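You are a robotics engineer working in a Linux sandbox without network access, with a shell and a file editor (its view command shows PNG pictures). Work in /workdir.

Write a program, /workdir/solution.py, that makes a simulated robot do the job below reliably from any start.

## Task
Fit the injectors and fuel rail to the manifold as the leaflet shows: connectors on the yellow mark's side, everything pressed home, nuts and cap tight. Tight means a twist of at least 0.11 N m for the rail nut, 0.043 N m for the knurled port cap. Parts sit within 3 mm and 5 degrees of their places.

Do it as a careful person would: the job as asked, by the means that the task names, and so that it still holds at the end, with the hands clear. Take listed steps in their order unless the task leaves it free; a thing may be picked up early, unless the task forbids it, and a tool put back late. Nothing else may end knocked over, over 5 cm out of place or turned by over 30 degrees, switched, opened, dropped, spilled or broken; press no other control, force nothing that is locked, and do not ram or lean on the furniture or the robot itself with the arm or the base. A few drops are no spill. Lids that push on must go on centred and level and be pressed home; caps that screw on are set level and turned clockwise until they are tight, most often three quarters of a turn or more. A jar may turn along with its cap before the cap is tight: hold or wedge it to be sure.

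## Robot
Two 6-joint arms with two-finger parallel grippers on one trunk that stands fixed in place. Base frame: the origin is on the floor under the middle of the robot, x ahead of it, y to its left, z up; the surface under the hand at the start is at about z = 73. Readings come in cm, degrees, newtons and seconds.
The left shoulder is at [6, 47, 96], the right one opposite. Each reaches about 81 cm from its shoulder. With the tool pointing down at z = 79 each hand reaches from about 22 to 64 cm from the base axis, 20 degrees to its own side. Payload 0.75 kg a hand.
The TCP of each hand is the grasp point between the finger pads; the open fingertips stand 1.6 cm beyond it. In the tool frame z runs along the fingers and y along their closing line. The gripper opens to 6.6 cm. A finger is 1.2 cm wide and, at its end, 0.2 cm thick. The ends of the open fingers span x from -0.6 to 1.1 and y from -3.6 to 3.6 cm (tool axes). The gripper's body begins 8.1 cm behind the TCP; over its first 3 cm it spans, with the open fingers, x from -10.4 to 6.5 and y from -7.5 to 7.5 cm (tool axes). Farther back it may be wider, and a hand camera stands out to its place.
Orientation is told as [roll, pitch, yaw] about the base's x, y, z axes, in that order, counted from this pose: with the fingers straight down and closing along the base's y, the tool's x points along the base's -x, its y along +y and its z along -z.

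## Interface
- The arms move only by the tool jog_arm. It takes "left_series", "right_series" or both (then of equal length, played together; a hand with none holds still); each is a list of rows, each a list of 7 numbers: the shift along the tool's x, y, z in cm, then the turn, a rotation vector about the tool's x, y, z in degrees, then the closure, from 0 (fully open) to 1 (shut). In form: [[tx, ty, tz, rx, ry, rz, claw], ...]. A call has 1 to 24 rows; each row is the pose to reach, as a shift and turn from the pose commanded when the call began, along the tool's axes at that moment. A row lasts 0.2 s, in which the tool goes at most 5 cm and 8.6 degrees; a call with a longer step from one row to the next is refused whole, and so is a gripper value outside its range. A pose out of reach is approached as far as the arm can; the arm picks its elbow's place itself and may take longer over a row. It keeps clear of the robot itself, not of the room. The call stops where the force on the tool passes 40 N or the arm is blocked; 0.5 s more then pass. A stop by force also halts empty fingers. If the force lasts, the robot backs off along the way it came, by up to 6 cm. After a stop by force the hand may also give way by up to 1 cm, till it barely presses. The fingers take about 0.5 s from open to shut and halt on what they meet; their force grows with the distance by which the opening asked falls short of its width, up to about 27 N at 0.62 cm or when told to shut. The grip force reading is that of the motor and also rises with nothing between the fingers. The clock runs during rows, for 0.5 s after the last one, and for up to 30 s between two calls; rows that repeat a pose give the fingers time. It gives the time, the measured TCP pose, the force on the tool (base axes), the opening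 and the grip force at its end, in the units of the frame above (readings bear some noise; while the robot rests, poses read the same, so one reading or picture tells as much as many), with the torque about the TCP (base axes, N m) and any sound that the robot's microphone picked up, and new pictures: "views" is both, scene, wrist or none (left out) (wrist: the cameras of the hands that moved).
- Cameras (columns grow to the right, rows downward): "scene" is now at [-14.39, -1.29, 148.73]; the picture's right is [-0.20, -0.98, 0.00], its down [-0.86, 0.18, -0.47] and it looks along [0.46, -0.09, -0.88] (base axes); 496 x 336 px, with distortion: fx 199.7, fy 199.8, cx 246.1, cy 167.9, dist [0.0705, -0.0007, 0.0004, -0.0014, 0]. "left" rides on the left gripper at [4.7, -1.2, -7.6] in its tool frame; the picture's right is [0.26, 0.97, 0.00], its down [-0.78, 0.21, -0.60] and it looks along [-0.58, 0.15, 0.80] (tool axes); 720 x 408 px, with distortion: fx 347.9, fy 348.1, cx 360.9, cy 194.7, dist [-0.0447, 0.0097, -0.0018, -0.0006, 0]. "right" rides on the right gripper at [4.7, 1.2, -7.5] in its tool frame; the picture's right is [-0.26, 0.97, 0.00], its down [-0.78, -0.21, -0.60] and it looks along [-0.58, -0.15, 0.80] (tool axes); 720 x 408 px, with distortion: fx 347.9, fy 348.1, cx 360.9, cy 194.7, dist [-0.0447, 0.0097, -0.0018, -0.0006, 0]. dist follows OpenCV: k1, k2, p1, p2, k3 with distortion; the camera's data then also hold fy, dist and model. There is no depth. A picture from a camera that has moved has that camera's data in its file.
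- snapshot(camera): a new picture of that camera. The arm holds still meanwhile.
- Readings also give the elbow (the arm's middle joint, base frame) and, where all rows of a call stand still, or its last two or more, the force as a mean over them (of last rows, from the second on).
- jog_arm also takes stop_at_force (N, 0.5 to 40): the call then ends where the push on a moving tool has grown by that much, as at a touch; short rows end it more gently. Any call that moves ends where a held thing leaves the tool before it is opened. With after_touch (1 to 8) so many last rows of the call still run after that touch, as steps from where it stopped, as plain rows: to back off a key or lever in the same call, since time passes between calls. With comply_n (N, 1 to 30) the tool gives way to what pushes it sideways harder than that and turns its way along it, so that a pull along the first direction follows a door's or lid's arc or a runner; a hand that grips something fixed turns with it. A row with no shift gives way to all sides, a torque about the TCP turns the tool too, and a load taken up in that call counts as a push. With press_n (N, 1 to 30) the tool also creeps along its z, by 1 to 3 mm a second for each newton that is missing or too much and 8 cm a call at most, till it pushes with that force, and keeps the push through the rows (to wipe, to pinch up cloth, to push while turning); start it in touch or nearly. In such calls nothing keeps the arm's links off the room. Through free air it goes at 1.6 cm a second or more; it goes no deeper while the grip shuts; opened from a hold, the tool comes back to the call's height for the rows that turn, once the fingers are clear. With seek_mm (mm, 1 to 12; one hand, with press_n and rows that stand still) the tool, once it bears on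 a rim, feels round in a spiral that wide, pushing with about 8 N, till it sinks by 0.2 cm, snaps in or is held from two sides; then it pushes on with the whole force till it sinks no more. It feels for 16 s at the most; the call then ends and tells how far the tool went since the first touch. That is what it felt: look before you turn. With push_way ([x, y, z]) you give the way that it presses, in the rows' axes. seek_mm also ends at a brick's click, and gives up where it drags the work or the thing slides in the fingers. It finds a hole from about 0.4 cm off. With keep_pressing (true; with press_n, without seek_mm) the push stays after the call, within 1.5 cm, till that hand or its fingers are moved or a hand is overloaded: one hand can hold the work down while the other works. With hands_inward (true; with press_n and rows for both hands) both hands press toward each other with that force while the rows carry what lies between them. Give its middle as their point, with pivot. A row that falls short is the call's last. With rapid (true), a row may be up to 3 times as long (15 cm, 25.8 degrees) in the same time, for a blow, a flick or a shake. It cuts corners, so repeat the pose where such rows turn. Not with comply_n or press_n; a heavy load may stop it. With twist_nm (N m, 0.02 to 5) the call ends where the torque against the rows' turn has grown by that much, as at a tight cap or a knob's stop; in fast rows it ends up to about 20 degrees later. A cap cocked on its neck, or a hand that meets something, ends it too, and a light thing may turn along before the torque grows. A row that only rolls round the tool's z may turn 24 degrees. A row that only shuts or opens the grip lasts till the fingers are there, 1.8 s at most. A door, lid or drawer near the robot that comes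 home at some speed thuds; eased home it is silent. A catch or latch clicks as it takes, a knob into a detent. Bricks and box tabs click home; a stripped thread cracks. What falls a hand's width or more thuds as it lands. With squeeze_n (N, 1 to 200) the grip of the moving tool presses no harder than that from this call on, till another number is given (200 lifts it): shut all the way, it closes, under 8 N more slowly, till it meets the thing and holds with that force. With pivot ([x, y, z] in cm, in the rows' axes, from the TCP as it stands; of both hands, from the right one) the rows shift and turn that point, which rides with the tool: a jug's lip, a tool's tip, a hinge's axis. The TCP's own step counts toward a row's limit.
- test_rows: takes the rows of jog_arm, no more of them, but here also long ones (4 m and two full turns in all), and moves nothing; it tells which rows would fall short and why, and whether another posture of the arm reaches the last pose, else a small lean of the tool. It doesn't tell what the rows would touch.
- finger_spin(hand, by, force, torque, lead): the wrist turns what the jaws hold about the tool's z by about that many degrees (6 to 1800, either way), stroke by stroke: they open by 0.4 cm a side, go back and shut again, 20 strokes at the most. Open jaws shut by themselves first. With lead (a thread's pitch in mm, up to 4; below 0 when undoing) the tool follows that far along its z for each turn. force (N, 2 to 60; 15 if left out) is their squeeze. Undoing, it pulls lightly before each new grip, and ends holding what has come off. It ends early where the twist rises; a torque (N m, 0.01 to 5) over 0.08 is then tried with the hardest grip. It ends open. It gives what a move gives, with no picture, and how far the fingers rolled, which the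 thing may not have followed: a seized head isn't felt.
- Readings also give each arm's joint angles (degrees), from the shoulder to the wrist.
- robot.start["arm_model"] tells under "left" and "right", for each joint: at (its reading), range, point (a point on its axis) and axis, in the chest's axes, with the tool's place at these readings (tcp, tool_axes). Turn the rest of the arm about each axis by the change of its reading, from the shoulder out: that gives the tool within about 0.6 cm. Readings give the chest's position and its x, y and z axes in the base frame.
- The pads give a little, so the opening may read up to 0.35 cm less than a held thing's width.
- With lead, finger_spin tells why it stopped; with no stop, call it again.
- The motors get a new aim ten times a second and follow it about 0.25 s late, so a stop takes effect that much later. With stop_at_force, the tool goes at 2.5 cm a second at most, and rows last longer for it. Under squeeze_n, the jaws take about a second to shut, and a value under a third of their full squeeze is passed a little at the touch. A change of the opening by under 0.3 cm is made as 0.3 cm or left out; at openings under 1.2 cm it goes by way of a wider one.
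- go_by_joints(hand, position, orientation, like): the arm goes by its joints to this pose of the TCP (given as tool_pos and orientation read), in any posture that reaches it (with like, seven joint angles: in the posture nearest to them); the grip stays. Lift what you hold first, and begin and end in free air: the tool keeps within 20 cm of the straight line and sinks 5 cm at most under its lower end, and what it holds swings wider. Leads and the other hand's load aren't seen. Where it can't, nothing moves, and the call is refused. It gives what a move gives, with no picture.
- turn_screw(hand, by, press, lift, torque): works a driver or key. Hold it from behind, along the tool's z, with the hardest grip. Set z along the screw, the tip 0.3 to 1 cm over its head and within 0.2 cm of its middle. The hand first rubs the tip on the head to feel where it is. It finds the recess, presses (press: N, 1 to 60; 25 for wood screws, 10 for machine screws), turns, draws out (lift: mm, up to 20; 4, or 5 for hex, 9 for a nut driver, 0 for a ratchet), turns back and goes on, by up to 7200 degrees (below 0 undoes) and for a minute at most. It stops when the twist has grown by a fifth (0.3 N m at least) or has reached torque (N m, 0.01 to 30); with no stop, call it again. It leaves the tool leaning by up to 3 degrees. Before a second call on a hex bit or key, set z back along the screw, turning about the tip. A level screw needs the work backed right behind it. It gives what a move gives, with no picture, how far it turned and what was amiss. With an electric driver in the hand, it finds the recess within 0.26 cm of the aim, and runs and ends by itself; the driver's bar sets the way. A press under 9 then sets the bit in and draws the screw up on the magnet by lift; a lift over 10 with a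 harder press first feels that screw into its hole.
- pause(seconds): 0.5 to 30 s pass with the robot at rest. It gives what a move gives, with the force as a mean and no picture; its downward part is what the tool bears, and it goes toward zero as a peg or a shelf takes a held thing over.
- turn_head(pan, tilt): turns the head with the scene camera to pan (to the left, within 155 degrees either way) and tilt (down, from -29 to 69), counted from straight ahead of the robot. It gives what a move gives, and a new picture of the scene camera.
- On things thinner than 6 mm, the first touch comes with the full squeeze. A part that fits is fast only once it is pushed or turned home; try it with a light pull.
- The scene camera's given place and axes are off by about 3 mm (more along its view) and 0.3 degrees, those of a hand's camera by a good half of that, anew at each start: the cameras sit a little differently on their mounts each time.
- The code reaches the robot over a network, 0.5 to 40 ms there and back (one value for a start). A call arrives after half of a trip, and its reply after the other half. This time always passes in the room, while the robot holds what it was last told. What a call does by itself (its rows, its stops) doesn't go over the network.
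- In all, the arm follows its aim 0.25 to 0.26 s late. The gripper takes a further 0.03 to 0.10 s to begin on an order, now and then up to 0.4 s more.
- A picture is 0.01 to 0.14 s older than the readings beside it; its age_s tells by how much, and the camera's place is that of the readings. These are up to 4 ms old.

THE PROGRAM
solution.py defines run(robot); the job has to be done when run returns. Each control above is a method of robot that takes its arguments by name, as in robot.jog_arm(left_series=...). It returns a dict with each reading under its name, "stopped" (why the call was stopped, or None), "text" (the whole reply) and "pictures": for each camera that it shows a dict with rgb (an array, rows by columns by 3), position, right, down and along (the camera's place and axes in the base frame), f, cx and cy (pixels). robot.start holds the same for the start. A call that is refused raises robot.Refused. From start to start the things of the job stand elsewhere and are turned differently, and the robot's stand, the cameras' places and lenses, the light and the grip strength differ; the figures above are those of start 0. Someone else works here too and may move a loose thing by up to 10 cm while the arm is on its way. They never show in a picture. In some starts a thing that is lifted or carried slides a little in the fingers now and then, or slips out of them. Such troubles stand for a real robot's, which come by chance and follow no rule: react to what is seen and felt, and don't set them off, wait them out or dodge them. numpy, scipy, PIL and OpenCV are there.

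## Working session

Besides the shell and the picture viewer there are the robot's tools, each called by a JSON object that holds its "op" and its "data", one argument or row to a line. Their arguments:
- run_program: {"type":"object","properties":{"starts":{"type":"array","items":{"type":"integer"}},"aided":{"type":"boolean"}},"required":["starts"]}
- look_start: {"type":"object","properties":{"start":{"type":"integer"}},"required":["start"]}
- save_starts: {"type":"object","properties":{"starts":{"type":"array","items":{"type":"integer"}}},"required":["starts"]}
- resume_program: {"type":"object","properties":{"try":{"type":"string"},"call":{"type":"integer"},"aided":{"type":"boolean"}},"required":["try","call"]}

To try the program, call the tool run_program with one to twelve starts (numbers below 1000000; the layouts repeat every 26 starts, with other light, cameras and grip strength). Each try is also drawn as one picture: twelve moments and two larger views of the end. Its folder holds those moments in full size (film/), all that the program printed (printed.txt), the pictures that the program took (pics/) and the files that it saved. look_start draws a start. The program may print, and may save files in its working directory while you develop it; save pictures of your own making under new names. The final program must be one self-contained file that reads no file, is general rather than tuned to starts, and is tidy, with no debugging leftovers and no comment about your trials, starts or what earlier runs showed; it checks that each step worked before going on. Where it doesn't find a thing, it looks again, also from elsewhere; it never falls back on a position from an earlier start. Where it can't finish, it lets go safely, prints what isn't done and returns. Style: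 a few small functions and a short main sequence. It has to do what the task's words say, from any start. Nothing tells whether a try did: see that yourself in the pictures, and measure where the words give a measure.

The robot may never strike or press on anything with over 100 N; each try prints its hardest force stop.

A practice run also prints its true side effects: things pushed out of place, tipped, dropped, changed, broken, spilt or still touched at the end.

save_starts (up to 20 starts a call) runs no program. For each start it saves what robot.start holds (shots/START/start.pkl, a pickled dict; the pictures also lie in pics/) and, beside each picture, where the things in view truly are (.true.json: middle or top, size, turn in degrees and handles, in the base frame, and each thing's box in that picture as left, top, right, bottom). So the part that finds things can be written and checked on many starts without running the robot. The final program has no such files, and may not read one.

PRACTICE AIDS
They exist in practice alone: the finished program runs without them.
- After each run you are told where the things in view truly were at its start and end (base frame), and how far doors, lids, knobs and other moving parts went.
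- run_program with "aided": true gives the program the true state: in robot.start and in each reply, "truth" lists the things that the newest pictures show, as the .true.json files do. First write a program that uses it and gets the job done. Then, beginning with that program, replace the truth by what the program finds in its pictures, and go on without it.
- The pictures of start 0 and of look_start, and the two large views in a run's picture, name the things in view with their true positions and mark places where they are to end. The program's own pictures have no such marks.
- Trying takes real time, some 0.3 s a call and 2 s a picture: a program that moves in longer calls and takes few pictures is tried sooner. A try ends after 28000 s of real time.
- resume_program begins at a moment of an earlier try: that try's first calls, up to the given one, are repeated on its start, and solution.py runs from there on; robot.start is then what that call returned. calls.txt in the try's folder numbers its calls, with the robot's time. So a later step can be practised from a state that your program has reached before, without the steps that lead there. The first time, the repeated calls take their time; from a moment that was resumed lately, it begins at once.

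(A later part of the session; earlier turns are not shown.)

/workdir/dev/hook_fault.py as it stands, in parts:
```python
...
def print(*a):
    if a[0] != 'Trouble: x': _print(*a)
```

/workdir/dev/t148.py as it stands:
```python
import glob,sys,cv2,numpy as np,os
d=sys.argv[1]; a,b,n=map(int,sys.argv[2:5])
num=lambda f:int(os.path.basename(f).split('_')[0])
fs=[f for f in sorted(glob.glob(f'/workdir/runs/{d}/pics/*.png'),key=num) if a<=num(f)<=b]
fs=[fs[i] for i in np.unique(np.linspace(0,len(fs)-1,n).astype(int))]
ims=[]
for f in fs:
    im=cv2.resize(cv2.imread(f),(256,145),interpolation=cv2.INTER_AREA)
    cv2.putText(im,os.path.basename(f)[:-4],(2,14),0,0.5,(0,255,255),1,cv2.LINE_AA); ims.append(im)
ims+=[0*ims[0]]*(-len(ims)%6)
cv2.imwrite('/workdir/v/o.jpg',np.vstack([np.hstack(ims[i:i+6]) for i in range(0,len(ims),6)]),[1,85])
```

View /workdir/v/o.jpg

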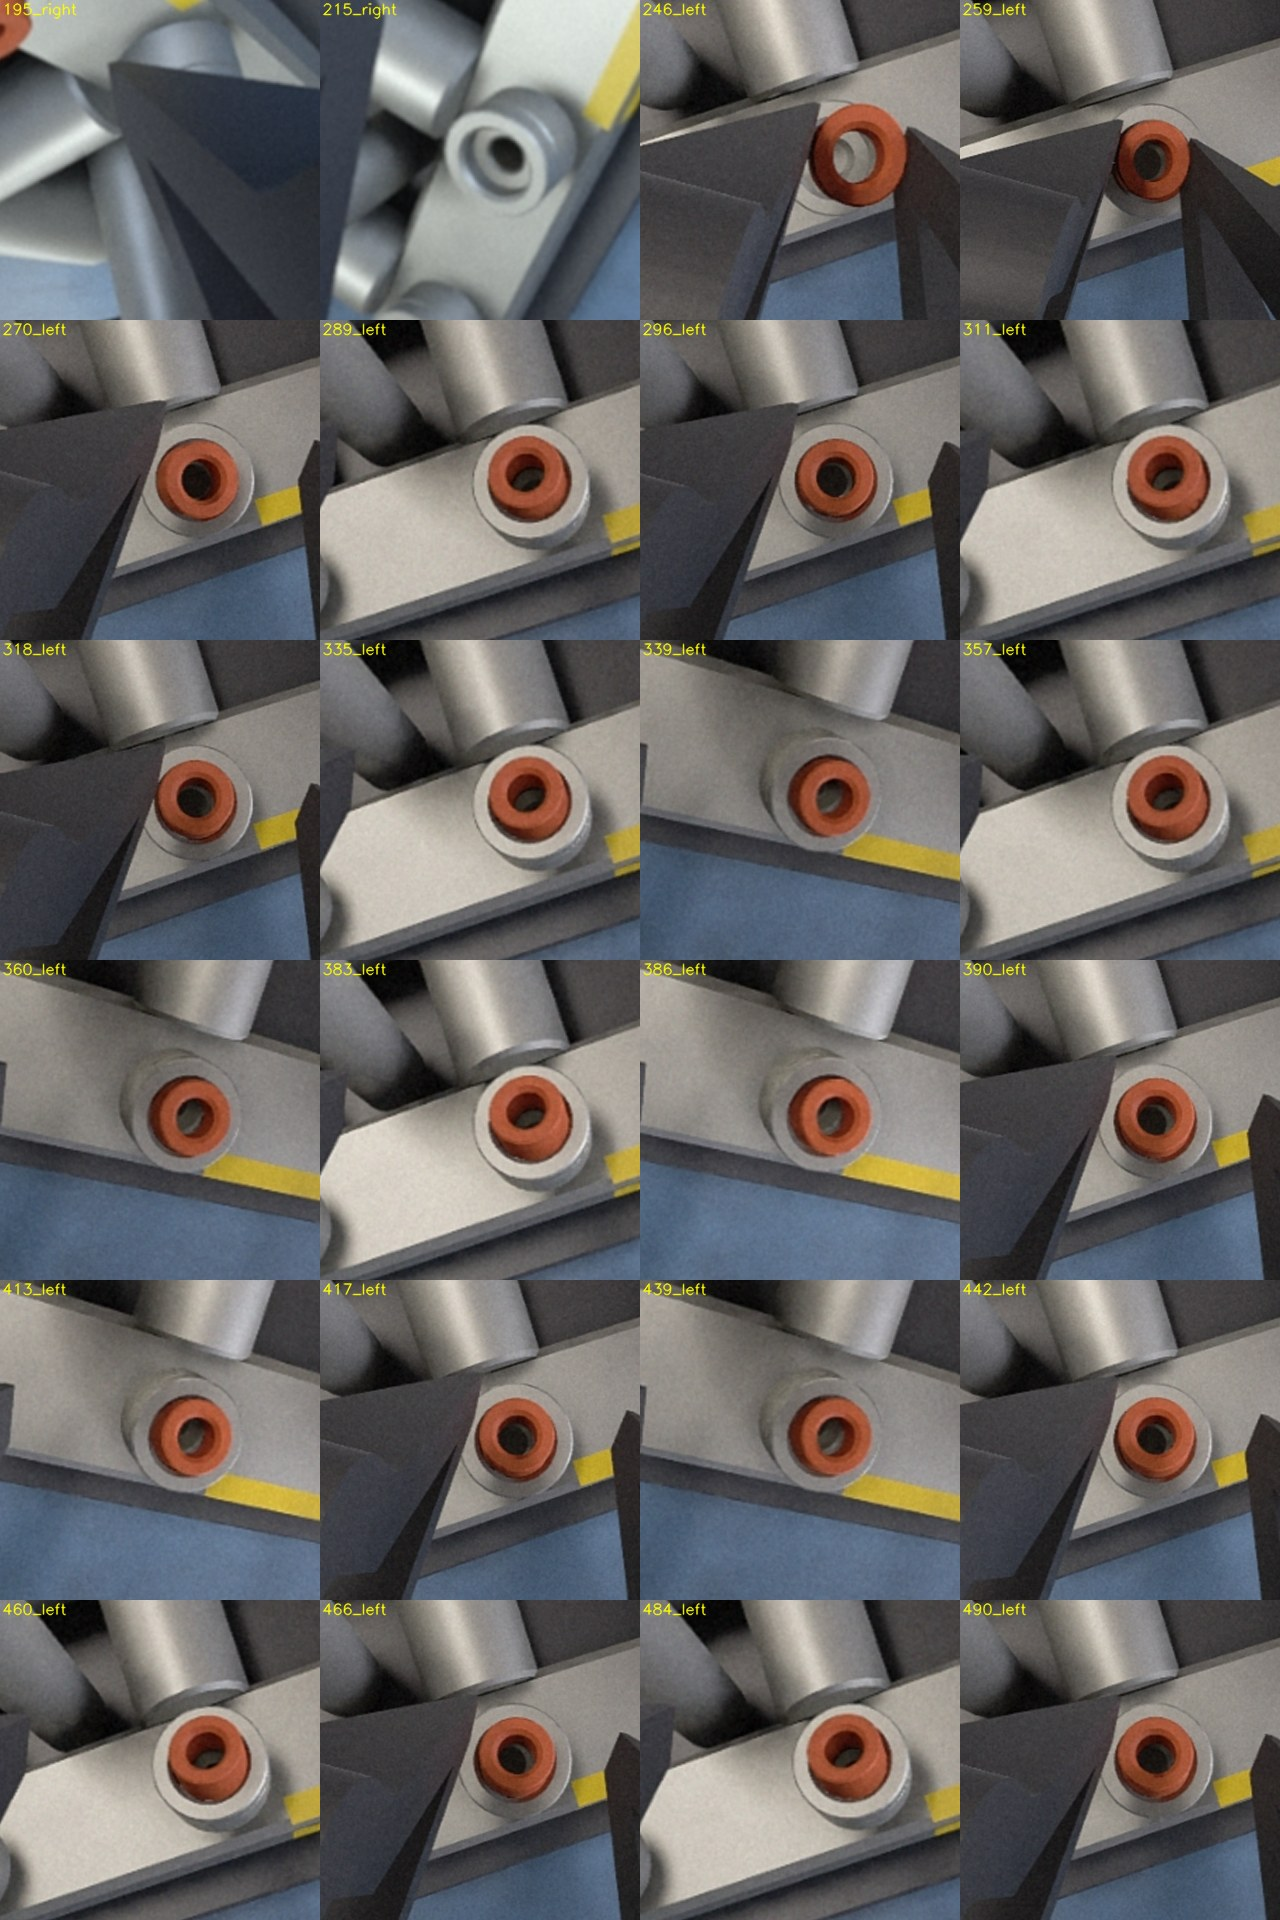

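```bash
cd /workdir && sed -n 1,250p src/h_handle.py; sed -n 325,404p src/h_handle.py; cat src/i_steps.py
```

```text
# ---------------------------------------------------------------- taking, carrying and setting down

def close_on(arm, thing, T, width, within=0.1):
    """Come down to a tool pose and shut the fingers on a thing that is about this wide."""
    if apart(arm.pose[:2, 3], T[:2, 3]) > 2.5 * within:
        arm.settle(lifted(0.6, T), 0.3)
    arm.settle(T, within)
    arm.fingers(0, thing.kind.squeeze)
    if thing.fitted and arm.width > width + 0.65:       # the fingertips have caught what the thing stands on
        note("too wide", arm.width)
        arm.fingers(width + SLACK)
        arm.settle(lifted(0.25, T), within)
        arm.fingers(0, thing.kind.squeeze)
    if not -0.7 < arm.width - width < 0.65:
        note("width", arm.width, width)
        raise Trouble(f"the fingers missed the {thing.kind.name}")


def approach(bench, thing, move):
    """Bring the open hand just over its grip on a loose thing, aiming by close pictures."""
    arm = bench.use(move.arm)
    thing.pose, views = move.source, []
    arm.travel(thing.pose @ move.grip @ at(0, 0, -5), move.width + SLACK)
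    for near in (at(0, 0, -1.5), EYE):
        views.append(arm.snap())
        T, match = fit_edges(views, thing.shape, thing.pose, (1, 0.15), blockers=bench.others(thing))
        score = colour_scores(views, thing.shape, T[None], exact=True)[0]
        note("hover", match, score, T[:3, 3] - thing.pose[:3, 3], rotation_of(T @ inv(thing.pose)))
        if match < 0.3 or match + score < 0.7:
            raise Trouble(f"the {thing.kind.name} is no longer where it was")
        thing.pose = T
        arm.slide(lifted(0.6, thing.pose @ move.grip @ near))
    return arm


def draw_out(bench, thing):
    """Draw a thing that is hard to grip over the table with a fingertip, stroke by stroke, till it is easy."""
    for limit in [5] + [2] * 15:
        if grip_effort(bench.arms, thing) < limit:
            return
        if thing.kind.size > 3 and np.isfinite(grip_effort(bench.arms, thing, askew=True)):
            return
        move = plan_drag(bench, thing)
        if not move:
            return
        arm, shift = approach(bench, thing, move), (move.target - move.source)[:3, 3]
        arm.fingers(move.width)
        arm.settle(lifted(0.3, thing.pose @ move.grip))
        arm.follow(arm.joints(at(np.linspace(0, shift, 8) - 0.7 * UP) @ thing.pose @ move.grip), 0.4)
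        note("drag", (arm.pose - thing.pose @ move.grip)[:3, 3], arm.force)
        arm.slide(lifted(3, arm.pose), 0.6)
        thing.pose = at(shift) @ thing.pose
        if not bench.inspect(thing):
            raise Trouble(f"the {thing.kind.name} got away from the fingertip")


def pick_up(bench, thing, move, lift=3):
    arm = approach(bench, thing, move)
    close_on(arm, thing, thing.pose @ move.grip, move.width)
    off = inv(move.grip) @ inv(thing.pose) @ arm.pose
    note("shut", arm.width, arm.reply[arm.side + "_grip_force"], off[:3, 3], rotation_of(off))
    arm.held, arm.grip = thing, move.grip @ at(off[:3, 3] * (1, 0, 1)) @ ry(rotation_of(off)[1])
    arm.slide(lifted(lift, arm.pose))
    sense_grip(arm, arm.snap())


def make_room(bench, thing):
    """Move away the loose parts that lie close to a thing which is hard to grip."""
    for other in bench.others(thing):
        gap = other.shape.distance(carry(inv(other.pose) @ thing.pose, thing.shape.probes)).min()
        if gap > 2 or other.fitted or not other.kind.holds or grip_effort(bench.arms, thing) + 2 * thing.setbacks < 3.5:
            continue
        if bench.inspect(other) and grip_effort(bench.arms, other) < 3.5:
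            move = plan(bench, other, other.pose, by_table=True)
            pick_up(bench, other, move)
            lay(move.arm, move.target)


def take(bench, thing, seat, **wishes):
    """Plan the next move of a thing toward its seat, and pick it up for that."""
    make_room(bench, thing)
    draw_out(bench, thing)
    move = plan(bench, thing, seat, **wishes)
    pick_up(bench, thing, move)
    return move


def sense_grip(arm, view):
    """Correct how the thing sits in the fingers, where it may have slid."""
    thing, shape = arm.held, arm.held.shape
    if abs(arm.grip[2, 1]) > 0.2:       # pinched askew, only to be put down again
        return
    frame = at(carry(arm.grip, (PAD_X, 0, 1.3))) @ rz(yaw_of(arm.grip @ rz(90)) - 90)
    view.pose = inv(frame) @ arm.grip @ arm.mount
    rock = 4 if thing.kind in (INJECTOR, REGULATOR) else 1
    slip = np.array((rock, 10, 1 if thing.kind.is_round else 6, 0.35, 0.06, 0.35))
    slid = twist(RANDOM.normal(size=(5, 300, 6)) * np.linspace(0, 1.6, 300)[:, None] * slip) @ inv(frame)
    starts = [inv(frame), search([view], shape, slid[0], slip / 2, -99)[0]]
    starts += [poses[edge_scores(view, shape, poses).argmax()] for poses in slid]

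    def refined(T):
        T, match = fit_edges([view], shape, T, (rock, 3, 2, 0.12, 0.05, 0.12), np.zeros(3), reaches=(7, 4, 3))
        change = np.r_[rotation_of(T @ frame), (T @ frame)[:3, 3]]
        return T, match + 0.4 * colour_scores([view], shape, T[None], True)[0] - 0.06 * np.linalg.norm(change / slip)

    T, score = max(map(refined, starts), key=score_of)
    note("in hand" if np.abs(rotation_of(T @ frame)).max() < 6 and apart((T @ frame)[:3, 3], 0) < 0.3 else "SLID", score, (T @ frame)[:3, 3], rotation_of(T @ frame))
    arm.grip = inv(frame @ T) @ arm.grip
    thing.pose, view.pose = arm.pose @ inv(arm.grip), arm.pose @ arm.mount
    note("   in hand", round(tilt_of(thing.pose)), tell(thing))


def sense_shift(bench, view, kind, place):
    """How far what bears this kind of thing is seen from where the arm's readings put it, about this place."""
    base = bench.all(RAIL if kind in (REGULATOR, CAP) else MANIFOLD)[0]
    T, match = fit_edges([view], base.shape, base.pose, (0.3, 0.15), place, bench.others(base))
    shift = T @ inv(base.pose)
    note("manifold", match, carry(shift, place) - place, rotation_of(shift))
    return shift if match > 0.35 else EYE


def let_go(arm):
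    if arm.is_shut or arm.is_hemmed_in:
        arm.held = None
        arm.fingers(arm.opening + (SLACK + 0.1) * arm.is_shut)
        arm.wriggle()
        arm.slide(lifted(3, arm.pose))


def lay(arm, target):
    """Put the held thing down on the table, and let it come to rest between the fingers."""
    thing = arm.held
    arm.travel(lifted(3, target @ arm.grip))
    sense_grip(arm, arm.snap())
    arm.settle(lifted(0.6, target @ arm.grip), 0.2)
    arm.nudge(-0.4 * UP, -0.7 * UP)
    thing.pose, arm.held = target, None
    arm.fingers(arm.opening + 0.6)
    arm.slide(lifted(0.4, arm.pose), 0.5)       # the fingertips must be off the table when they open wide
    has_room = arm.room(lifted(np.arange(8), arm.pose), min(arm.opening + 1.8, WIDE), [thing]).min() > 0.1
    note("lay", has_room, arm.pose[2, 1], arm.force)
    for wider in (0, 1.8 if has_room else 0.4):
        arm.fingers(arm.opening + wider)
    arm.slide(lifted(2.6, arm.pose))


def free_hand(bench):
    """Put the load aside, unless it is on its seat or proves to be stuck fast, and let go."""
    arm, start = bench.busy, bench.busy.pose
    try:
        if arm.held and not arm.held.fitted:
            lay(arm, plan_aside(bench, arm))
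    except Trouble:
        if not arm.reply["stopped"] or apart(arm.pose[:3, 3], start[:3, 3]) > 1:
            raise
    let_go(arm)


def right_rail(bench, rail):
    """Bring a fallen rail a step nearer to standing upright."""
    move = plan_roll(bench, rail)
    pick_up(bench, rail, move, 0 if move.is_last else 3)
    if move.is_last:
        move.arm.follow(move.arm.joints(rolling(rail.pose) @ move.arm.grip), 1)
        let_go(move.arm)
    else:
        lay(move.arm, move.target)


def fetch(bench, step, seat, stroke=0):
    """Bring a loose part over the seat; gives the pose in which the hand can set it there."""
    for _ in range(7):
        thing = bench.work = bench.seek(step.kind, seat[:3, 3])
        if step.kind is RAIL and tilt_of(thing.pose) > 60:
            right_rail(bench, thing)
            continue
        move = take(bench, thing, seat, stroke=stroke)
        if move.is_last:
            move.arm.travel(lifted(step.entry + 3, move.target @ move.arm.grip))
            return move.target
        lay(move.arm, move.target)
    raise Trouble(f"the {step.kind.name} could not be got into a useful grip")


def hover(bench, step, seat, heights, aside=(0, 0, 0)):
    """Bring the held part down through these heights over where it meets its seat; gives the seat as it is seen."""
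    arm, thing = bench.busy, bench.busy.held
    for height in heights:
        view = arm.snap()
        sense_grip(arm, view)
        T = (seat @ arm.grip)[None]
        if arm.margin(T) < -3 or arm.room(T, skip=[thing]) < -0.55:
            raise Trouble(f"the {thing.kind.name} has slid too far in the fingers")
        target = sense_shift(bench, view, thing.kind, seat[:3, 3] + step.entry * UP) @ seat
        arm.settle(lifted(step.entry + height, at(aside) @ target @ arm.grip), 0.2 if height > 0.6 else 0.07)
    return target


def lower(bench, step, seat):
    """Lower the held part into its seat."""
    arm, thing, drift = bench.busy, bench.busy.held, np.zeros(3)
    for attempt in range(5):
        target = hover(bench, step, seat, (1.0, 0.3)[attempt > 0:], -drift)
        for drop in (min(step.entry - step.depth + 0.35, 1.25), 0.5):
            arm.nudge(*np.outer(np.linspace(0, drop, 7)[1:], -UP))
            sense_grip(arm, arm.snap())
            left = thing.middle - carry(target, thing.shape.middle)
            note("lowered", left, arm.force)
            if not step.caught < left[2] < step.entry - 0.2:
                break
        if left[2] < step.caught and np.hypot(*left[:2]) < min(0.5 * step.entry, 0.5):
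            thing.fitted = True
            if left[2] > step.depth + 0.25:
                arm.slide(lifted(step.depth - left[2], arm.pose), 0.5)
            return
        drift = np.clip(drift + 0.4 * left * (1, 1, 0), -0.15, 0.15)
        arm.slide(lifted(step.entry + 0.6 - left[2], arm.pose))
    raise Trouble(f"the {step.kind.name} does not go into its seat")


def insert(bench, step, seat):
    lower(bench, step, fetch(bench, step, seat))


def start_thread(bench, step, seat):
    """Fetch a part, set it on its thread and turn it till it holds against a light pull."""
    seat = fetch(bench, step, seat, stroke=60)
    arm, thing = bench.busy, bench.busy.held
    for attempt in range(5):
        target = hover(bench, step, seat, (1.2, 0.5)[attempt > 0:])
        arm.nudge(*np.outer(np.linspace(0.2, 1.6, 8), -UP))
        arm.swing(target[:3, 3], -60, -0.2)
        height = arm.pose[2, 3]
        note("set down", (thing.pose - target)[:3, 3], arm.force)
        arm.slide(lifted(0.7, arm.pose), 0.3)
        note("pulled", arm.pose[2, 3] - height, arm.force)
        if arm.pose[2, 3] < height + 0.3:
            thing.fitted = True
            arm.slide(lifted(height - arm.pose[2, 3], arm.pose))
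            let_go(arm)
            thing.pose = lifted(step.depth, seat)
            return
        arm.slide(lifted(1, arm.pose))
        arm.swing(target[:3, 3], 60)
    raise Trouble(f"the {step.kind.name} does not catch its thread")


# ---------------------------------------------------------------- pressing and turning what is on its seat
def regrip(bench, thing, pose, angle=0):
    """Take a new hold of a thing that stands loose on its seat; tells how much of the angle that hold can turn."""
    let_go(bench.busy)
    thing.pose = lifted(0.1, pose)
    move, part = plan_stroke(bench, thing, angle)
    seen = reach_over(bench, thing, move)
    close_on(move.arm, thing, seen @ move.grip, move.width)
    move.arm.held, move.arm.grip, thing.pose = thing, inv(seen) @ move.arm.pose, seen
    return part


def snap_in(bench, step, thing, seat):
    """Push a part down till it is heard to snap home."""
    if not bench.busy.held:
        regrip(bench, thing, seat)
    for extra in (0, 2, 4):
        bench.busy.push(thing.pose[:3, 3], FIRM + extra, 0.7)
        if bench.has_snapped:
            return
    raise Trouble(f"the {thing.kind.name} does not snap home")


def turn_injector(bench, step, injector, seat, angle):
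    """Turn an injector on its seat by the angle or a part of it; one that has snapped home is drawn out first."""
    part, turned = regrip(bench, injector, seat @ rz(-angle), angle), 0
    arm, start = bench.busy, bench.busy.pose
    if bench.has_snapped:
        arm.pull()
        injector.fitted = False
        bench.sounds.clear()
        lower(bench, step, seat @ rz(part - angle))
        return part
    for _ in range(3):
        if abs(part - turned) > (0.7 if part == angle else 5):
            arm.swing(injector.pose[:3, 3], part - turned)
            turned = yaw_of(arm.pose @ inv(start))
    return turned


def press_injector(bench, step, injector, seat):
    """Turn the injector till its connector is seen to face the yellow mark's side, then push it home."""
    angle = yaw_of(inv(injector.pose) @ seat)
    for attempt in range(10):
        if abs(angle) < 8 or bench.has_snapped:
            check_seat(bench, step, injector, seat)
            angle = yaw_of(inv(injector.pose) @ seat)
        if abs(angle) < 1.6 + 0.2 * attempt:
            press_top(bench, injector, carry(injector.pose, (0, 0, 7)), 0.1, FIRM)
            if not bench.has_snapped:
                snap_in(bench, step, injector, seat)
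            return
        angle -= turn_injector(bench, step, injector, seat, angle)
        note("to turn", angle)
    raise Trouble("the injector does not turn to the yellow mark's side")


def screw_down(bench, step, thing, seat, pitch, torque):
    """Turn a part clockwise, stroke by stroke, till it has withstood this torque three times running."""
    move, angle = plan_stroke(bench, thing, -120)
    arm, way, resisted = move.arm, (thing.pose - seat)[2, 3], 0
    home = lifted(-way, reach_over(bench, thing, move))
    while resisted < (3 if way < 0.1 else 8):
        if way < -5 * pitch:
            raise Trouble(f"the {thing.kind.name} does not get tight")
        T = lifted(max(way, 0), home @ move.grip)
        close_on(arm, thing, T, move.width, 0.2)
        start = arm.pose
        log = [feel(arm, start, home)]  # dbg
        arm.swing(home[:3, 3], angle, twist_nm=0.03 + torque / 3)
        log += [feel(arm, start, home)]  # dbg
        resisted = resisted + 1 if arm.reply["stopped"] or arm.torque[2] > torque + 0.15 else 0
        if resisted and yaw_of(arm.pose @ inv(start)) > angle + 15:
            arm.swing(home[:3, 3], -20, twist_nm=torque)
            log += [feel(arm, start, home)]  # dbg
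        way += pitch * yaw_of(arm.pose @ inv(start)) / 360
        arm.fingers(move.width + SLACK)
        note("stroke", way, *log)
        arm.swing(home[:3, 3], -yaw_of(arm.pose @ inv(T)), 0.6)
    if way > 0.2:
        raise Trouble(f"the {thing.kind.name} binds before it is down")


# ---------------------------------------------------------------- the steps of the leaflet

@dataclass
class Step:
    kind: Kind
    seats: np.ndarray       # in the manifold's frame
    entry: float            # the height over the seat at which the part meets it
    caught: float           # the height below which it has surely found its way in
    depth: float            # the height to which it goes without force
    place: Callable
    fasten: Callable = None


RAIL_SEAT = at(0, 0, [8.8])
STEPS = (
    Step(SEAL, lifted(3.77, PORTS), 0.56, 0.75, 0.46, insert, press_seal),
    Step(INJECTOR, lifted(3.1, PORTS), 1.75, 1.05, 0.45, insert, press_injector),
    Step(SPACER, lifted(POST_TOP, STUDS), STUD_TOP - POST_TOP, 3.8, 0.3, insert),
    Step(RAIL, RAIL_SEAT, 1.65, 1.1, 0.4, insert, press_rail),
    Step(NUT, RAIL_SEAT @ lifted(RAIL_TOP, STUDS), 1.15, 1.0, 0.66, start_thread,
         partial(screw_down, pitch=0.125, torque=0.13)),
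    Step(REGULATOR, RAIL_SEAT @ at(0, -RAIL_END, RAIL_TOP), 1.3, 0.85, 0.5, insert, snap_in),
    Step(CAP, RAIL_SEAT @ at(0, RAIL_END, 3.7), 1.0, 0.8, 0.3, start_thread,
         partial(screw_down, pitch=0.1, torque=0.05)),
)


def recover(bench, step, seat):
    """After trouble: empty the hand, and find out what became of the part."""
    for thing in {bench.work, bench.busy.held} - {None}:
        thing.setbacks += 1
    free_hand(bench)
    if bench.work and apart(bench.work.pose[:2, 3], seat[:2, 3]) < 2:
        with suppress(Trouble):
            return check_seat(bench, step, bench.work, seat)
    bench.busy.park()       # out of the head camera's view


def fit(bench, step, seat):
    """Put a part on its seat, unless it is there already, and fasten it."""
    if not (bench.work and bench.work.fitted):
        bench.sounds.clear()
        step.place(bench, step, seat)
    if step.fasten:
        step.fasten(bench, step, bench.work, seat)
    check_seat(bench, step, bench.work, seat)
    if step.kind is INJECTOR and abs(yaw_of(inv(seat) @ bench.work.pose)) > 3.5:
        raise Trouble("the injector has turned as it went home")
    bench.work.pose = seat
    note("DONE", step.kind.name, tell(bench.work))


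def clear_the_way(bench, step, seat):
    """Move those parts for a late step that the fitted rail would put out of reach."""
    rail = Thing(RAIL, bench.manifold.pose @ RAIL_SEAT[0], True)
    for thing in bench.all(step.kind):
        if thing is bench.work or is_cramped(bench.arms, thing, rail):
            bench.work = thing
            thing = bench.work = bench.seek(step.kind, thing.middle)
        if is_cramped(bench.arms, thing, rail):
            move = take(bench, thing, seat, by_table=True)
            lay(move.arm, move.target)


def persist(bench, action, step, seat):
    """Carry out an action, picking up again after trouble; tells whether it worked."""
    bench.work = None
    for attempt in range(10):
        try:
            if attempt:
                recover(bench, step, seat)
            action(bench, step, seat)
            return True
        except (Trouble, bench.robot.Refused) as trouble:
            print(f"Trouble: {trouble}")
            note("TROUBLE", trouble)
    return False


def assemble(bench):
    bench.survey()
    for step in STEPS[4:]:
        persist(bench, clear_the_way, step, bench.manifold.pose @ step.seats[0])
    for step in STEPS:
        for seat in sorted(bench.manifold.pose @ step.seats, key=lambda T: abs(T[1, 3])):
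            if not persist(bench, fit, step, seat):
                return
            yield step.kind.name


def leave(bench):
    """Put down what is still held, and take the hand away."""
    for _ in range(3):
        with suppress(Trouble, bench.robot.Refused):
            free_hand(bench)
            return bench.busy.park()


def run(robot):
    bench, undone = Bench(robot), [step.kind.name for step in STEPS for _ in step.seats]
    try:
        for name in assemble(bench):
            undone.remove(name)
    except (Trouble, robot.Refused) as trouble:
        print(f"Trouble: {trouble}")
    if bench.busy:
        leave(bench)
    print("Not fitted: " + ", ".join(undone) if undone else "All parts are fitted.")
```

```bash
cd /workdir && grep -n finger_spin runs/073_start284/calls.txt | tail -3; ls runs/073_start284/pics | grep scene.png | sort -n | tr '\n' ' '
```

```text
000_scene.png 004_scene.png 162_scene.png 227_scene.png 293_scene.png 354_scene.png 389_scene.png 453_scene.png 478_scene.png 515_scene.png 602_scene.png 635_scene.png 708_scene.png 740_scene.png 816_scene.png 847_scene.png 913_scene.png 953_scene.png 993_scene.png 1070_scene.png 1224_scene.png 1381_scene.png 1413_scene.png 1440_scene.png 1482_scene.png 1619_scene.png 1708_scene.png 1799_scene.png 1883_scene.png 2019_scene.png 2128_scene.png 2262_scene.png 
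```

```bash
cd /workdir && python3 dev/t148.py 073_start284 1380 1490 42; ls runs/073_start284/pics | grep png | sort -n | awk -F_ '$1>=1380 && $1<=1490' | while read f; do python3 -c "
import json,sys
c=json.load(open('runs/073_start284/pics/${f%png}json')); print('$f',[round(x,1) for x in c['position']],[round(x,2) for x in c['along']])"; done
```

```text
1380_right.png [52.9, -30.4, 99.7] [-0.56, 0.02, -0.83]
1381_scene.png [-13.0, 0.0, 150.2] [0.64, 0.0, -0.77]
1384_right.png [37.0, -5.3, 92.5] [-0.04, 0.33, -0.94]
1387_right.png [39.4, 4.3, 91.1] [-0.24, -0.49, -0.84]
1392_left.png [37.3, 8.5, 82.5] [0.3, -0.91, -0.3]
1395_left.png [37.1, 6.1, 81.2] [0.3, -0.9, -0.32]
1401_left.png [37.0, 5.1, 82.5] [0.29, -0.9, -0.33]
1404_left.png [35.9, 19.2, 80.4] [0.4, -0.91, -0.08]
1413_scene.png [-13.0, 0.0, 150.2] [0.64, 0.0, -0.77]
1416_left.png [40.6, 12.3, 92.2] [-0.09, -0.42, -0.9]
1419_left.png [31.6, 5.9, 91.0] [0.48, -0.0, -0.87]
1424_right.png [37.3, -3.9, 79.1] [0.02, 0.99, -0.11]
1427_right.png [37.5, -1.2, 77.9] [0.0, 1.0, -0.1]
1434_right.png [37.4, 0.2, 79.5] [0.01, 1.0, -0.08]
1440_scene.png [-13.0, 0.0, 150.2] [0.64, 0.0, -0.77]
1444_right.png [38.4, 5.2, 104.4] [-0.14, 0.19, -0.97]
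1447_right.png [39.3, -6.2, 99.4] [-0.12, 0.84, -0.53]
1450_right.png [37.8, 3.5, 103.6] [-0.14, 0.19, -0.97]
1453_right.png [51.2, -12.7, 93.3] [-0.45, 0.75, -0.49]
1456_right.png [27.8, -9.4, 96.1] [0.54, 0.34, -0.77]
1460_left.png [40.3, 12.1, 92.3] [0.36, -0.1, -0.93]
1463_left.png [32.2, 4.2, 88.2] [0.72, 0.3, -0.62]
1466_left.png [40.4, 11.6, 88.8] [0.48, -0.1, -0.87]
1469_left.png [40.3, 10.7, 86.4] [0.47, -0.1, -0.87]
1475_left.png [39.9, 10.5, 87.4] [0.45, -0.09, -0.89]
1482_scene.png [-13.0, 0.0, 150.2] [0.64, 0.0, -0.77]
1485_left.png [31.4, 10.2, 96.7] [0.34, -0.16, -0.93]
1488_left.png [37.6, 0.8, 95.7] [-0.07, 0.48, -0.87]
```

View /workdir/v/o.jpg

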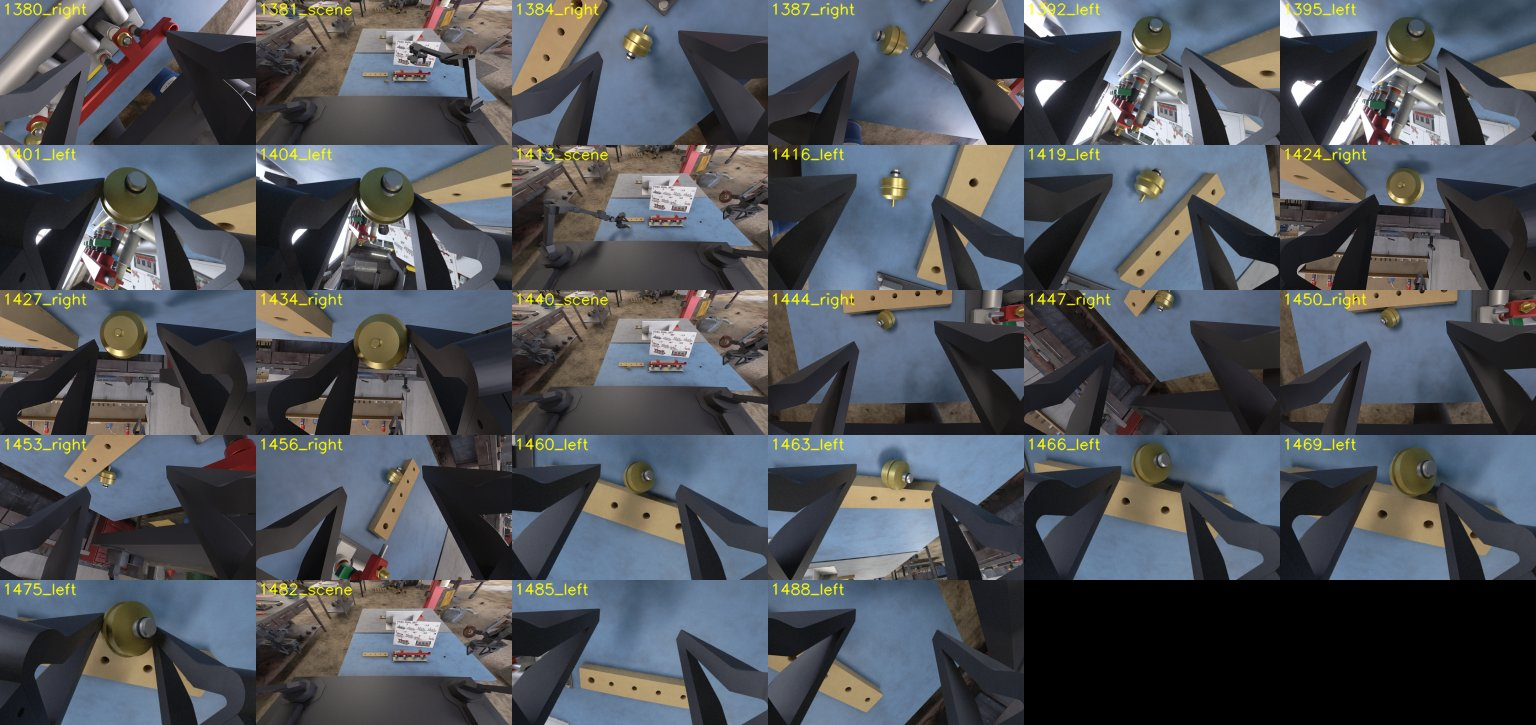

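```bash
cd /workdir && cat src/e_arm.py
```

```text
# ---------------------------------------------------------------- an arm with its hand and camera

LIMITS = np.array([(-120, 120), (-95, 68), (24, 170), (-135, 135), (10, 122), (-172, 172)])
PLAY = np.array([0.12, 0.9, 0.35, 0.15, 0.2, 0.15])      # how far each joint trails its aim
STIFFNESS = np.array([1, 4, 3.3, 0.45, 1.2, 0.2])      # N m for each degree
UPPER_ARM, FOREARM, HAND = at(5.955, 0, 30), at(0, 0, 30), at(0, 0, 19.98)
WIDE = 6.6
TOUCH = 11      # an upward force that the joints' friction does not explain


def finger_hulls(opening):
    """Convex pieces of the two fingers, as the hand's camera sees them."""
    blade = [(0.87, 0.04, 1.78), (-0.12, 0, 1.66), (-2.54, 0.67, -5), (2.07, 2.95, -4.5), (-2.54, 3.5, -5),
             (2.4, 0.6, -4.5)]
    hump = [(x, y, z) for x, z in ((3.2, -4.9), (3.5, -5.7), (3, -6.7), (0, -7), (0, -5)) for y in (0.6, 3)]
    return [np.add(piece, (0, opening / 2, 0)) * (1, side, 1) for piece in (blade, hump) for side in (1, -1)]


def finger_shape(opening):
    s = Shape(0.15)
    for a, b, c, d in (blade[:4] for blade in finger_hulls(opening)[:2]):
        for start, end in ((a, b), (b, b + 0.7 * (c - b)), (a, a + 0.6 * (d - a))):
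            s.line(start, end)
    return s


@lru_cache
def hand_balls(opening):
    """Balls that fill the hand, with a margin that grows away from the fingertips: their middles and radii."""
    balls = []
    for back in (0.1, 0.4, 0.7, 1.1, 1.6, 2.2, 3, 4, 5.2, 6.4, 7.6):
        k = min(back, 5.7)
        r = 0.08 + 0.18 * k
        for x, side in product(np.linspace(-0.06 - 0.23 * k, 0.81 + 0.13 * k, 3), (1, -1)):
            balls.append((x, side * (opening / 2 + r + 0.06 * k), TIP_Z - back, r + 0.06 * k))
    balls += [(x, y, -8.9, 2.1) for x, y in product((-1, 0.6), np.linspace(-6.5, 6.5, 8))]      # the fingers' bar
    balls += [(x, y, -11.3, 3) for x, y in product((-9.4, -7, -4, -1), (-1, 1))]       # the motor and its bracket
    balls += [(x, y, -8.2, 2) for x, y in product((3, 5.4), (-1.2, 1.2))]       # the camera
    balls += [(0, 0, z, 5) for z in (-15.5, -18, -21)]      # the wrist
    return np.array(balls)[:, :3], np.array(balls)[:, 3]


class Arm:
    def __init__(self, robot, side, things, sounds):
        self.robot, self.side, self.things, self.sounds = robot, side, things, sounds
        self.sign = 1 if side == "left" else -1
        self.shoulder = np.array([6, 47 * self.sign, 96.0])
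        self.errors = np.zeros(18)      # of the joints' zeros, the shoulder's place and the tool's
        self.sightings = []
        self.opening, self.is_shut, self.held, self.grip = WIDE, False, None, EYE
        self.read(robot.start)
        self.aim = self.read_pose
        self.camera = View(robot.start["pictures"][side])      # in the tool's frame
        self.camera.pose = inv(self.read_pose) @ self.camera.pose
        self.camera.free = self.camera.without(finger_hulls(WIDE), EYE)
        self.mount = self.camera.pose

    # ------------------------------------------------ kinematics

    def forward(self, q, errors=np.zeros(18)):
        a = np.moveaxis(q + errors[:6], -1, 0)
        return (at(self.shoulder) @ twist(errors[6:12]) @ rz(a[0]) @ ry(a[1]) @ UPPER_ARM @ ry(a[2]) @ FOREARM
                @ rz(a[3]) @ ry(a[4]) @ rz(a[5]) @ HAND @ twist(errors[12:]))

    def backward(self, T, errors=np.zeros(18)):
        """Joint angles for a pose; where it is out of reach, the elbow comes out straight."""
        T = inv(at(self.shoulder) @ twist(errors[6:12])) @ T @ inv(HAND @ twist(errors[12:]))
        x, y, z = np.moveaxis(T[..., :3, 3], -1, 0)
        upper, crook, fore = np.hypot(5.955, 30), np.arctan2(5.955, 30), FOREARM[2, 3]
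        bend = np.arccos(np.clip((x * x + y * y + z * z - upper ** 2 - fore ** 2) / (2 * upper * fore), -1, 1))
        rise = np.arctan2(np.hypot(x, y), z) - np.arctan2(fore * np.sin(bend), upper + fore * np.cos(bend))
        q = [np.degrees(a) for a in (np.arctan2(y, x), rise - crook, bend + crook)]
        M = ry(-q[1] - q[2]) @ rz(-q[0]) @ T
        q += [np.degrees(np.arctan2(M[..., 1, 2], M[..., 0, 2])), tilt_of(M),
              np.degrees(np.arctan2(M[..., 2, 1], -M[..., 2, 0]))]
        return np.stack(q, -1) - errors[:6]

    def joints(self, T):
        return self.backward(T, self.errors)

    def margin(self, T):
        """Degrees left to the nearest joint limit; negative if the pose cannot be taken."""
        q = self.joints(T)
        return np.minimum(q - LIMITS[:, 0], LIMITS[:, 1] - q).min(-1)

    @property
    def pose(self):
        return self.forward(self.q, self.errors)

    @property
    def is_hemmed_in(self):
        """Whether something keeps the fingers from opening."""
        return not self.is_shut and self.width < self.opening - 0.6

    def in_reach(self, poses):
        """The first of these poses, as far as the joints can follow them."""
        fine = self.margin(poses) > min(self.margin(self.pose), 0) - 3
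        return poses[:max(1, np.argmin(np.r_[fine, False]))]

    def room(self, poses, opening=None, skip=(), cap=3.0):
        """The gap that the hand, with what it holds, has at each pose."""
        points, radii = hand_balls(round(self.opening if opening is None else opening, 1))
        as_read = self.forward(self.joints(poses))      # it is by its readings that the robot keeps clear of itself
        to_body = clearance([BODY], carry(as_read, points[radii > 1]), radii[radii > 1] + 0.3, cap, floor=-99)
        if self.held and self.held not in skip:
            load = carry(inv(self.grip), self.held.shape.probes)
            points, radii = np.r_[points, load], np.r_[radii, np.zeros(len(load))]
        things = [t for t in self.things if t is not self.held and t not in skip]
        return np.minimum(to_body, clearance(things, carry(poses, points), radii, cap))

    # ------------------------------------------------ moves

    def read(self, reply):
        self.reply = reply
        roll, pitch, yaw = reply[self.side + "_orientation"]
        self.read_pose = at(reply[self.side + "_tool_pos"]) @ rz(yaw) @ ry(pitch) @ rx(roll) @ DOWN
        self.q = self.backward(self.read_pose)
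        self.width = reply[self.side + "_grip_width"]
        self.force, self.torque = np.array([reply[self.side + "_contact_force"], reply[self.side + "_wrist_torque"]])
        self.sounds += [line for line in reply["text"].splitlines() if line.startswith("heard")]

    def send(self, aims, **options):
        """One call that takes the commanded pose through these aims."""
        claw = 1.0 if self.is_shut else 1 - self.opening / WIDE
        steps = inv(self.aim) @ aims
        rows = np.c_[steps[:, :3, 3], rotation_of(steps), np.full(len(aims), claw)]
        self.read(self.robot.jog_arm(**{self.side + "_series": rows.tolist()}, **options))
        self.aim = self.read_pose if self.reply["stopped"] else aims[-1]
        if self.held:
            self.held.pose = self.pose @ inv(self.grip)
            if self.width < 0.55 * self.opening:
                lost, self.held = self.held, None
                raise Trouble(f"the {lost.kind.name} slipped from the fingers")

    def nudge(self, *shifts, **options):
        """Shift the commanded pose, row by row, without turning it."""
        self.send(at(np.array(shifts)) @ self.aim, **options)

    def follow(self, path, pace=3.5, **options):
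        """Take the joints along a dense path, with each aim a little ahead to make up for friction."""
        aims, changes = [self.backward(self.aim)], np.diff(np.r_[[self.q], path], axis=0)
        lead = aims[0] - self.q
        for q, change in zip(path, changes):
            lead = np.clip(lead + 12 * PLAY * change, -PLAY, PLAY)
            aims.append(q + lead)
        poses = self.forward(np.array(aims))
        steps = inv(poses[:-1]) @ poses[1:]
        effort = np.cumsum(np.maximum(np.linalg.norm(steps[:, :3, 3], axis=1) / pace,
                                      np.linalg.norm(rotation_of(steps), axis=1) / min(7.5, 4 * pace)))
        marks = np.linspace(0, effort[-1], int(effort[-1]) + 2)[1:]
        aims = np.array([np.interp(marks, np.r_[0, effort], joint) for joint in np.transpose(aims)]).T
        for part in np.array_split(self.forward(aims), (len(aims) + 23) // 24):
            self.send(part, **options)
            if self.reply["stopped"] and "twist_nm" in options:
                return
            if self.reply["stopped"]:
                raise Trouble(f"the {self.side} arm was stopped: {self.reply['stopped']}")
        self.aim = self.forward(aims[-1] + 0.5 * (np.abs(lead) == PLAY) * (self.q - path[-1]))

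    def slide(self, T, pace=1.5, **options):
        """Move the tool in a straight line."""
        start, share = self.pose, np.linspace(0, 1, 21)[1:, None]
        way = np.r_[rotation_of(T @ inv(start)), T[:3, 3] - start[:3, 3]]
        path = twist(share * way, start[:3, 3]) @ start
        if self.margin(path).min() < min(self.margin(start), 0) - 6:
            raise Trouble(f"the {self.side} arm cannot reach that far")
        self.follow(self.joints(path), pace, **options)

    def settle(self, T, within=0.07):
        """Come down to the pose again and again, each joint from one side, till the readings agree with it.

        Where the hand bears on something, it stays just above that.
        """
        if apart(self.pose[:3, 3], T[:3, 3]) > 0.9 or np.abs(self.joints(T) - self.q).max() > 3:
            self.slide(T)
        trail = []  # dbg
        for gain in (0.9, 0.5, 0.4, 0.3, 0.3):
            goal = self.joints(T)
            side = np.where(self.joints(lifted(-1, T)) > goal - 0.03, 1, -1)
            back = side * (2 * PLAY + (0.3, 0.7, 0.4, 0.3, 0.3, 0.2))
            self.send(self.forward(goal + side * PLAY - np.outer((1, 1, 0.4, 0), back)))
            miss = (self.pose - T)[:3, 3]
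            trail.append(-self.force[2] if self.force[2] > TOUCH else np.linalg.norm(miss * (1, 1, 0.5)))  # dbg
            if np.linalg.norm(miss) > 1.3:
                raise Trouble(f"the {self.side} hand is held up")
            if self.force[2] > TOUCH or self.reply["stopped"]:
                T = lifted(miss[2] + 0.1, T)
                continue
            self.aim = at(gain * miss) @ self.aim
            if np.linalg.norm(miss * (1, 1, 0.5)) < within:
                break
        note("settle" if trail[-1] < 2 * within and min(trail) > 0 else "UNSETTLED", np.array(trail))

    def springiness(self, point):
        """How far each joint gives for each newton that pushes up at this point."""
        moved = carry(self.forward(self.q + 0.01 * np.eye(6), self.errors) @ inv(self.pose), point) - point
        return np.degrees(moved[:, 2]) / STIFFNESS

    def push(self, point, force, give):
        """Push straight down at a point of the hand or its load, which may sink by give, or till something snaps.

        Gives the lowest height that the tool has reached.
        """
        start, aim, idle = self.pose, self.backward(self.aim), np.clip(self.force[2], 2, 6)
        spring, wanted, sounds, lowest = self.springiness(point), 0, len(self.sounds), start[2, 3]
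        trail = []  # dbg
        for _ in range(12):
            wanted += min(4, force + idle - self.force[2])
            sunk = np.clip(start[2, 3] - self.pose[2, 3] + 0.15, 0, give)
            level = aim + self.joints(lifted(-sunk, start)) - self.joints(start)
            self.send(self.forward(np.tile(level - wanted * spring, (3, 1))))
            trail.append((round(self.force[2] - idle), start[2, 3] - self.pose[2, 3]))  # dbg
            lowest = min(lowest, self.pose[2, 3])
            is_hard = self.force[2] - idle > force - 1 or np.linalg.norm(self.force) > 35
            if is_hard or self.reply["stopped"] or len(self.sounds) > sounds or lowest < start[2, 3] - give - 0.5:
                break
        note("push", idle, *np.array(trail).T, (self.pose - start)[:2, 3], self.force)
        if not self.reply["stopped"]:
            self.send(self.forward(level - np.outer((0.6, 0.2, 0), wanted * spring)))
        return lowest

    def pull(self):
        """Pull the held thing straight up, harder and harder, till it is heard to come away."""
        height, aim, spring = self.pose[2, 3], self.backward(self.aim), self.springiness(self.held.middle)
        sounds = len(self.sounds)
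        for force in range(8, 50, 3):
            self.send(self.forward(np.tile(aim + force * spring, (3, 1))))
            note("pull", force, self.pose[2, 3] - height, self.force, self.width)
            if len(self.sounds) > sounds:
                return
            if self.pose[2, 3] > height + 0.9 or np.linalg.norm(self.force) > 35:
                break
        self.send(self.forward(aim + np.outer((0.5, 0), force * spring)))
        raise Trouble(f"the {self.held.kind.name} does not come away")

    def wriggle(self):
        """Work the fingertips out of a bore, by twisting them to and fro under a light pull."""
        tip = (PAD_X, 0, TIP_Z)
        twists = twist(np.outer((0, 1, 1, 0, -1, -1, 0), (0, 0, 6, 0, 0, 0)), carry(self.aim, tip))
        aims, spring = self.backward(twists @ self.aim), self.springiness(carry(self.pose, tip))
        for force in range(6, 25, 3):
            if self.is_hemmed_in and not self.reply["stopped"]:
                self.send(self.forward(aims + force * spring))
                note("wriggle", force, self.force, self.width)

    def route(self, T, opening):
        """A path of the joints to a pose, lifted over whatever is in the way; only its ends come close to things."""
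        goal, ends, routes = self.joints(T), np.array([self.pose, T]), []
        at_ends = self.room(ends, opening)
        for bend, up, down in sorted(product((0, 1), range(6), range(6)), key=sum):
            lift = 7 * np.array([0, -1, bend, 0, 0, 0])
            stops = [self.q, self.q + up * lift, goal + down * lift, goal]
            path = np.concatenate([np.linspace(a, b, int(np.abs(b - a).max() / 1.5) + 2)[1:]
                                   for a, b in zip(stops, stops[1:])])
            poses = self.forward(path, self.errors)
            need = (at_ends + 0.15 * apart(poses[:, None, :3, 3], ends[:, :3, 3])).min(1, initial=2.5) - 0.2
            spare = (self.room(poses, opening) - need) / np.maximum(need - 0.3, 0.1)
            if spare.min() > 0:
                return path
            routes.append((path, spare.min()))
        path, spare = max(routes, key=score_of)
        note("travel room", spare, at_ends)
        if spare < -1:
            raise Trouble(f"the {self.side} arm has no free way")
        return path

    def travel(self, T, opening=None):
        """Rise clear of things, then go to a pose by the joints."""
        opening = opening or self.opening
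        rises = self.in_reach(lifted(np.arange(0, 13, 1.5), self.pose))
        k = self.room(rises, max(self.opening, opening), cap=1.5).round(2).argmax()
        if k:
            self.slide(rises[k])
        path, self.opening = self.route(T, opening), opening
        self.follow(path, 2.5 if self.held else 3.5)
        if apart(self.pose[:3, 3], T[:3, 3]) > 3:
            raise Trouble(f"the {self.side} arm fell short of its goal")

    def swing(self, centre, angle, rise=0.0, **options):
        """Turn the tool about the upright line through a point."""
        share = np.linspace(0, 1, 25)[1:, None]
        poses = self.in_reach(twist(share * (0, 0, angle, 0, 0, rise), centre) @ self.pose)
        note("SHORT SWING", len(poses)) if len(poses) < 24 else 0  # dbg
        self.follow(self.joints(poses), 2, **options)

    def fingers(self, opening, squeeze=200):
        """Open to this width, or with 0 shut with this force."""
        self.opening, self.is_shut = min(opening, WIDE) or self.opening, not opening
        self.send(np.array([self.aim] * 4), squeeze_n=squeeze)
        if self.is_shut:
            self.opening = self.width

    def effort(self, poses, opening, skip=()):
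        """How awkward it is to work at each tool pose; infinite if it cannot be done."""
        cost = np.full(poses.shape[:-2], np.inf)
        good = poses[..., 2, 2] < -0.5
        T = poses[good]
        stages = np.array([T, T @ at(0, 0, -4), lifted(3, T)])      # at work, coming and leaving
        margin = np.min([self.margin(T), self.margin(lifted(3, T)), self.margin(T @ at(0, 0, -5))], 0)
        room = np.where(margin > 0, 0.4, -1)
        for stage in stages:
            left = room > -0.5
            if left.any():
                room[left] = np.minimum(room[left], self.room(stage[left], opening, skip, 0.4))
        cramped = np.select([room < -0.5, room < -0.15], [np.inf, 6]) + 8 * (0.4 - room) ** 2
        strain = np.clip(1 - margin / 20, 0, 1)
        cost[good] = strain ** 2 + 2 * strain ** 8 + cramped
        return cost

    def stroke_effort(self, poses, opening, skip, count):
        """The worst effort on the way from each pose through the next count poses, which go round in a circle."""
        cost = self.effort(poses, opening, skip)
        if count:
            q = self.joints(poses)
            cost += (np.abs(np.roll(q, -1, -3) - q).max(-1) / 45) ** 4
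        return np.max([np.roll(cost, -k, -2) for k in range(count + 1)], 0)

    def park(self):
        self.travel(at(27, 55 * self.sign, 103) @ DOWN, WIDE)

    # ------------------------------------------------ looking

    def snap(self):
        """A picture by the hand's camera, once the arm has come to rest."""
        self.read(self.robot.pause(seconds=0.5))
        view = View(self.robot.snapshot(camera=self.side)["pictures"][self.side])
        view.pose = self.pose @ self.mount
        view.free = view.without(finger_hulls(self.width), self.pose)
        view.q = self.q
        return view

    def views_from(self, T):
        """A picture from this pose, or none if the hand does not get there."""
        try:
            self.travel(T, WIDE)
        except Trouble as trouble:
            note("no view", trouble)
            return []
        return [self.snap()]

    def viewpoints(self, point, distance, least_room=2.5):
        """Tool poses from which the camera has the point in clear sight, just past the fingertips."""
        lean, aside, roll = grid((-20, 0, 18, 35, 50), (-20, 0, 20), range(-180, 180, 45))
        toward = point - self.shoulder
        poses = rz(np.degrees(np.arctan2(toward[1], toward[0]))) @ ry(-lean) @ rx(aside) @ DOWN @ rz(roll)
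        eye = self.mount[:3, 3]
        poses = at(point) @ poses @ at(-eye - distance * unit((PAD_X, 0, 3.0) - eye))
        eyes = carry(poses, eye)
        poses = poses[(self.margin(poses) > 8) & (unit(eyes - point)[:, 2] > 0.55)]
        if len(poses):
            poses = poses[self.room(poses, WIDE, cap=least_room + 1) > least_room]
        return poses

    def fit_mount(self, views):
        """Find how the camera truly sits on the hand, from where it shows the open fingers."""
        for view in views:
            view.pose, view.free = self.mount, np.ones_like(view.free)
        fingers, _ = fit_edges(views, finger_shape(WIDE), EYE, (0.17, 0.17), self.mount[:3, 3],
                               reaches=(24, 16, 10, 6, 4, 3))
        self.mount = inv(fingers) @ self.mount

    def sight(self, view, manifold):
        """Learn the arm's errors from where a picture shows the manifold."""
        T, tool, known = manifold.pose, self.forward(view.q, self.errors)[:3, 3], len(self.sightings)
        view.pose = self.forward(view.q, self.errors) @ self.mount
        if known < 4:
            turns = np.r_[[(0, 0, 0)], grid(*[np.linspace(-8, 8, 21)] * 3).T] / (1 if known < 2 else 2)
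            poses = at(tool) @ turn(turns) @ at(-tool) @ T
            T = poses[edge_scores(view, manifold.shape, poses).argmax()]
        T, match = fit_edges([view], manifold.shape, T, (2, 0.7), tool, reaches=(12, 8, 5, 3, 3))
        points = view.outline(manifold.shape, T)[0]
        if match < 0.5 or len(points) < 200:
            return
        points = points[RANDOM.permutation(len(points))[:20]]
        self.sightings.append((view.q, carry(manifold.pose @ inv(T), points), unit(carry(inv(view.pose), points))))
        q, points, rays = map(np.array, zip(*self.sightings))
        doubt = np.repeat((1, 4, 0.5, 1.5, 0.1, 0.15), 3)

        def misfit(errors):
            seen = unit(carry(inv(self.forward(q, errors) @ self.mount), points))
            return np.r_[(seen - rays).ravel() / 0.005, errors / doubt]

        self.errors = least_squares(misfit, self.errors, loss="soft_l1").x
```

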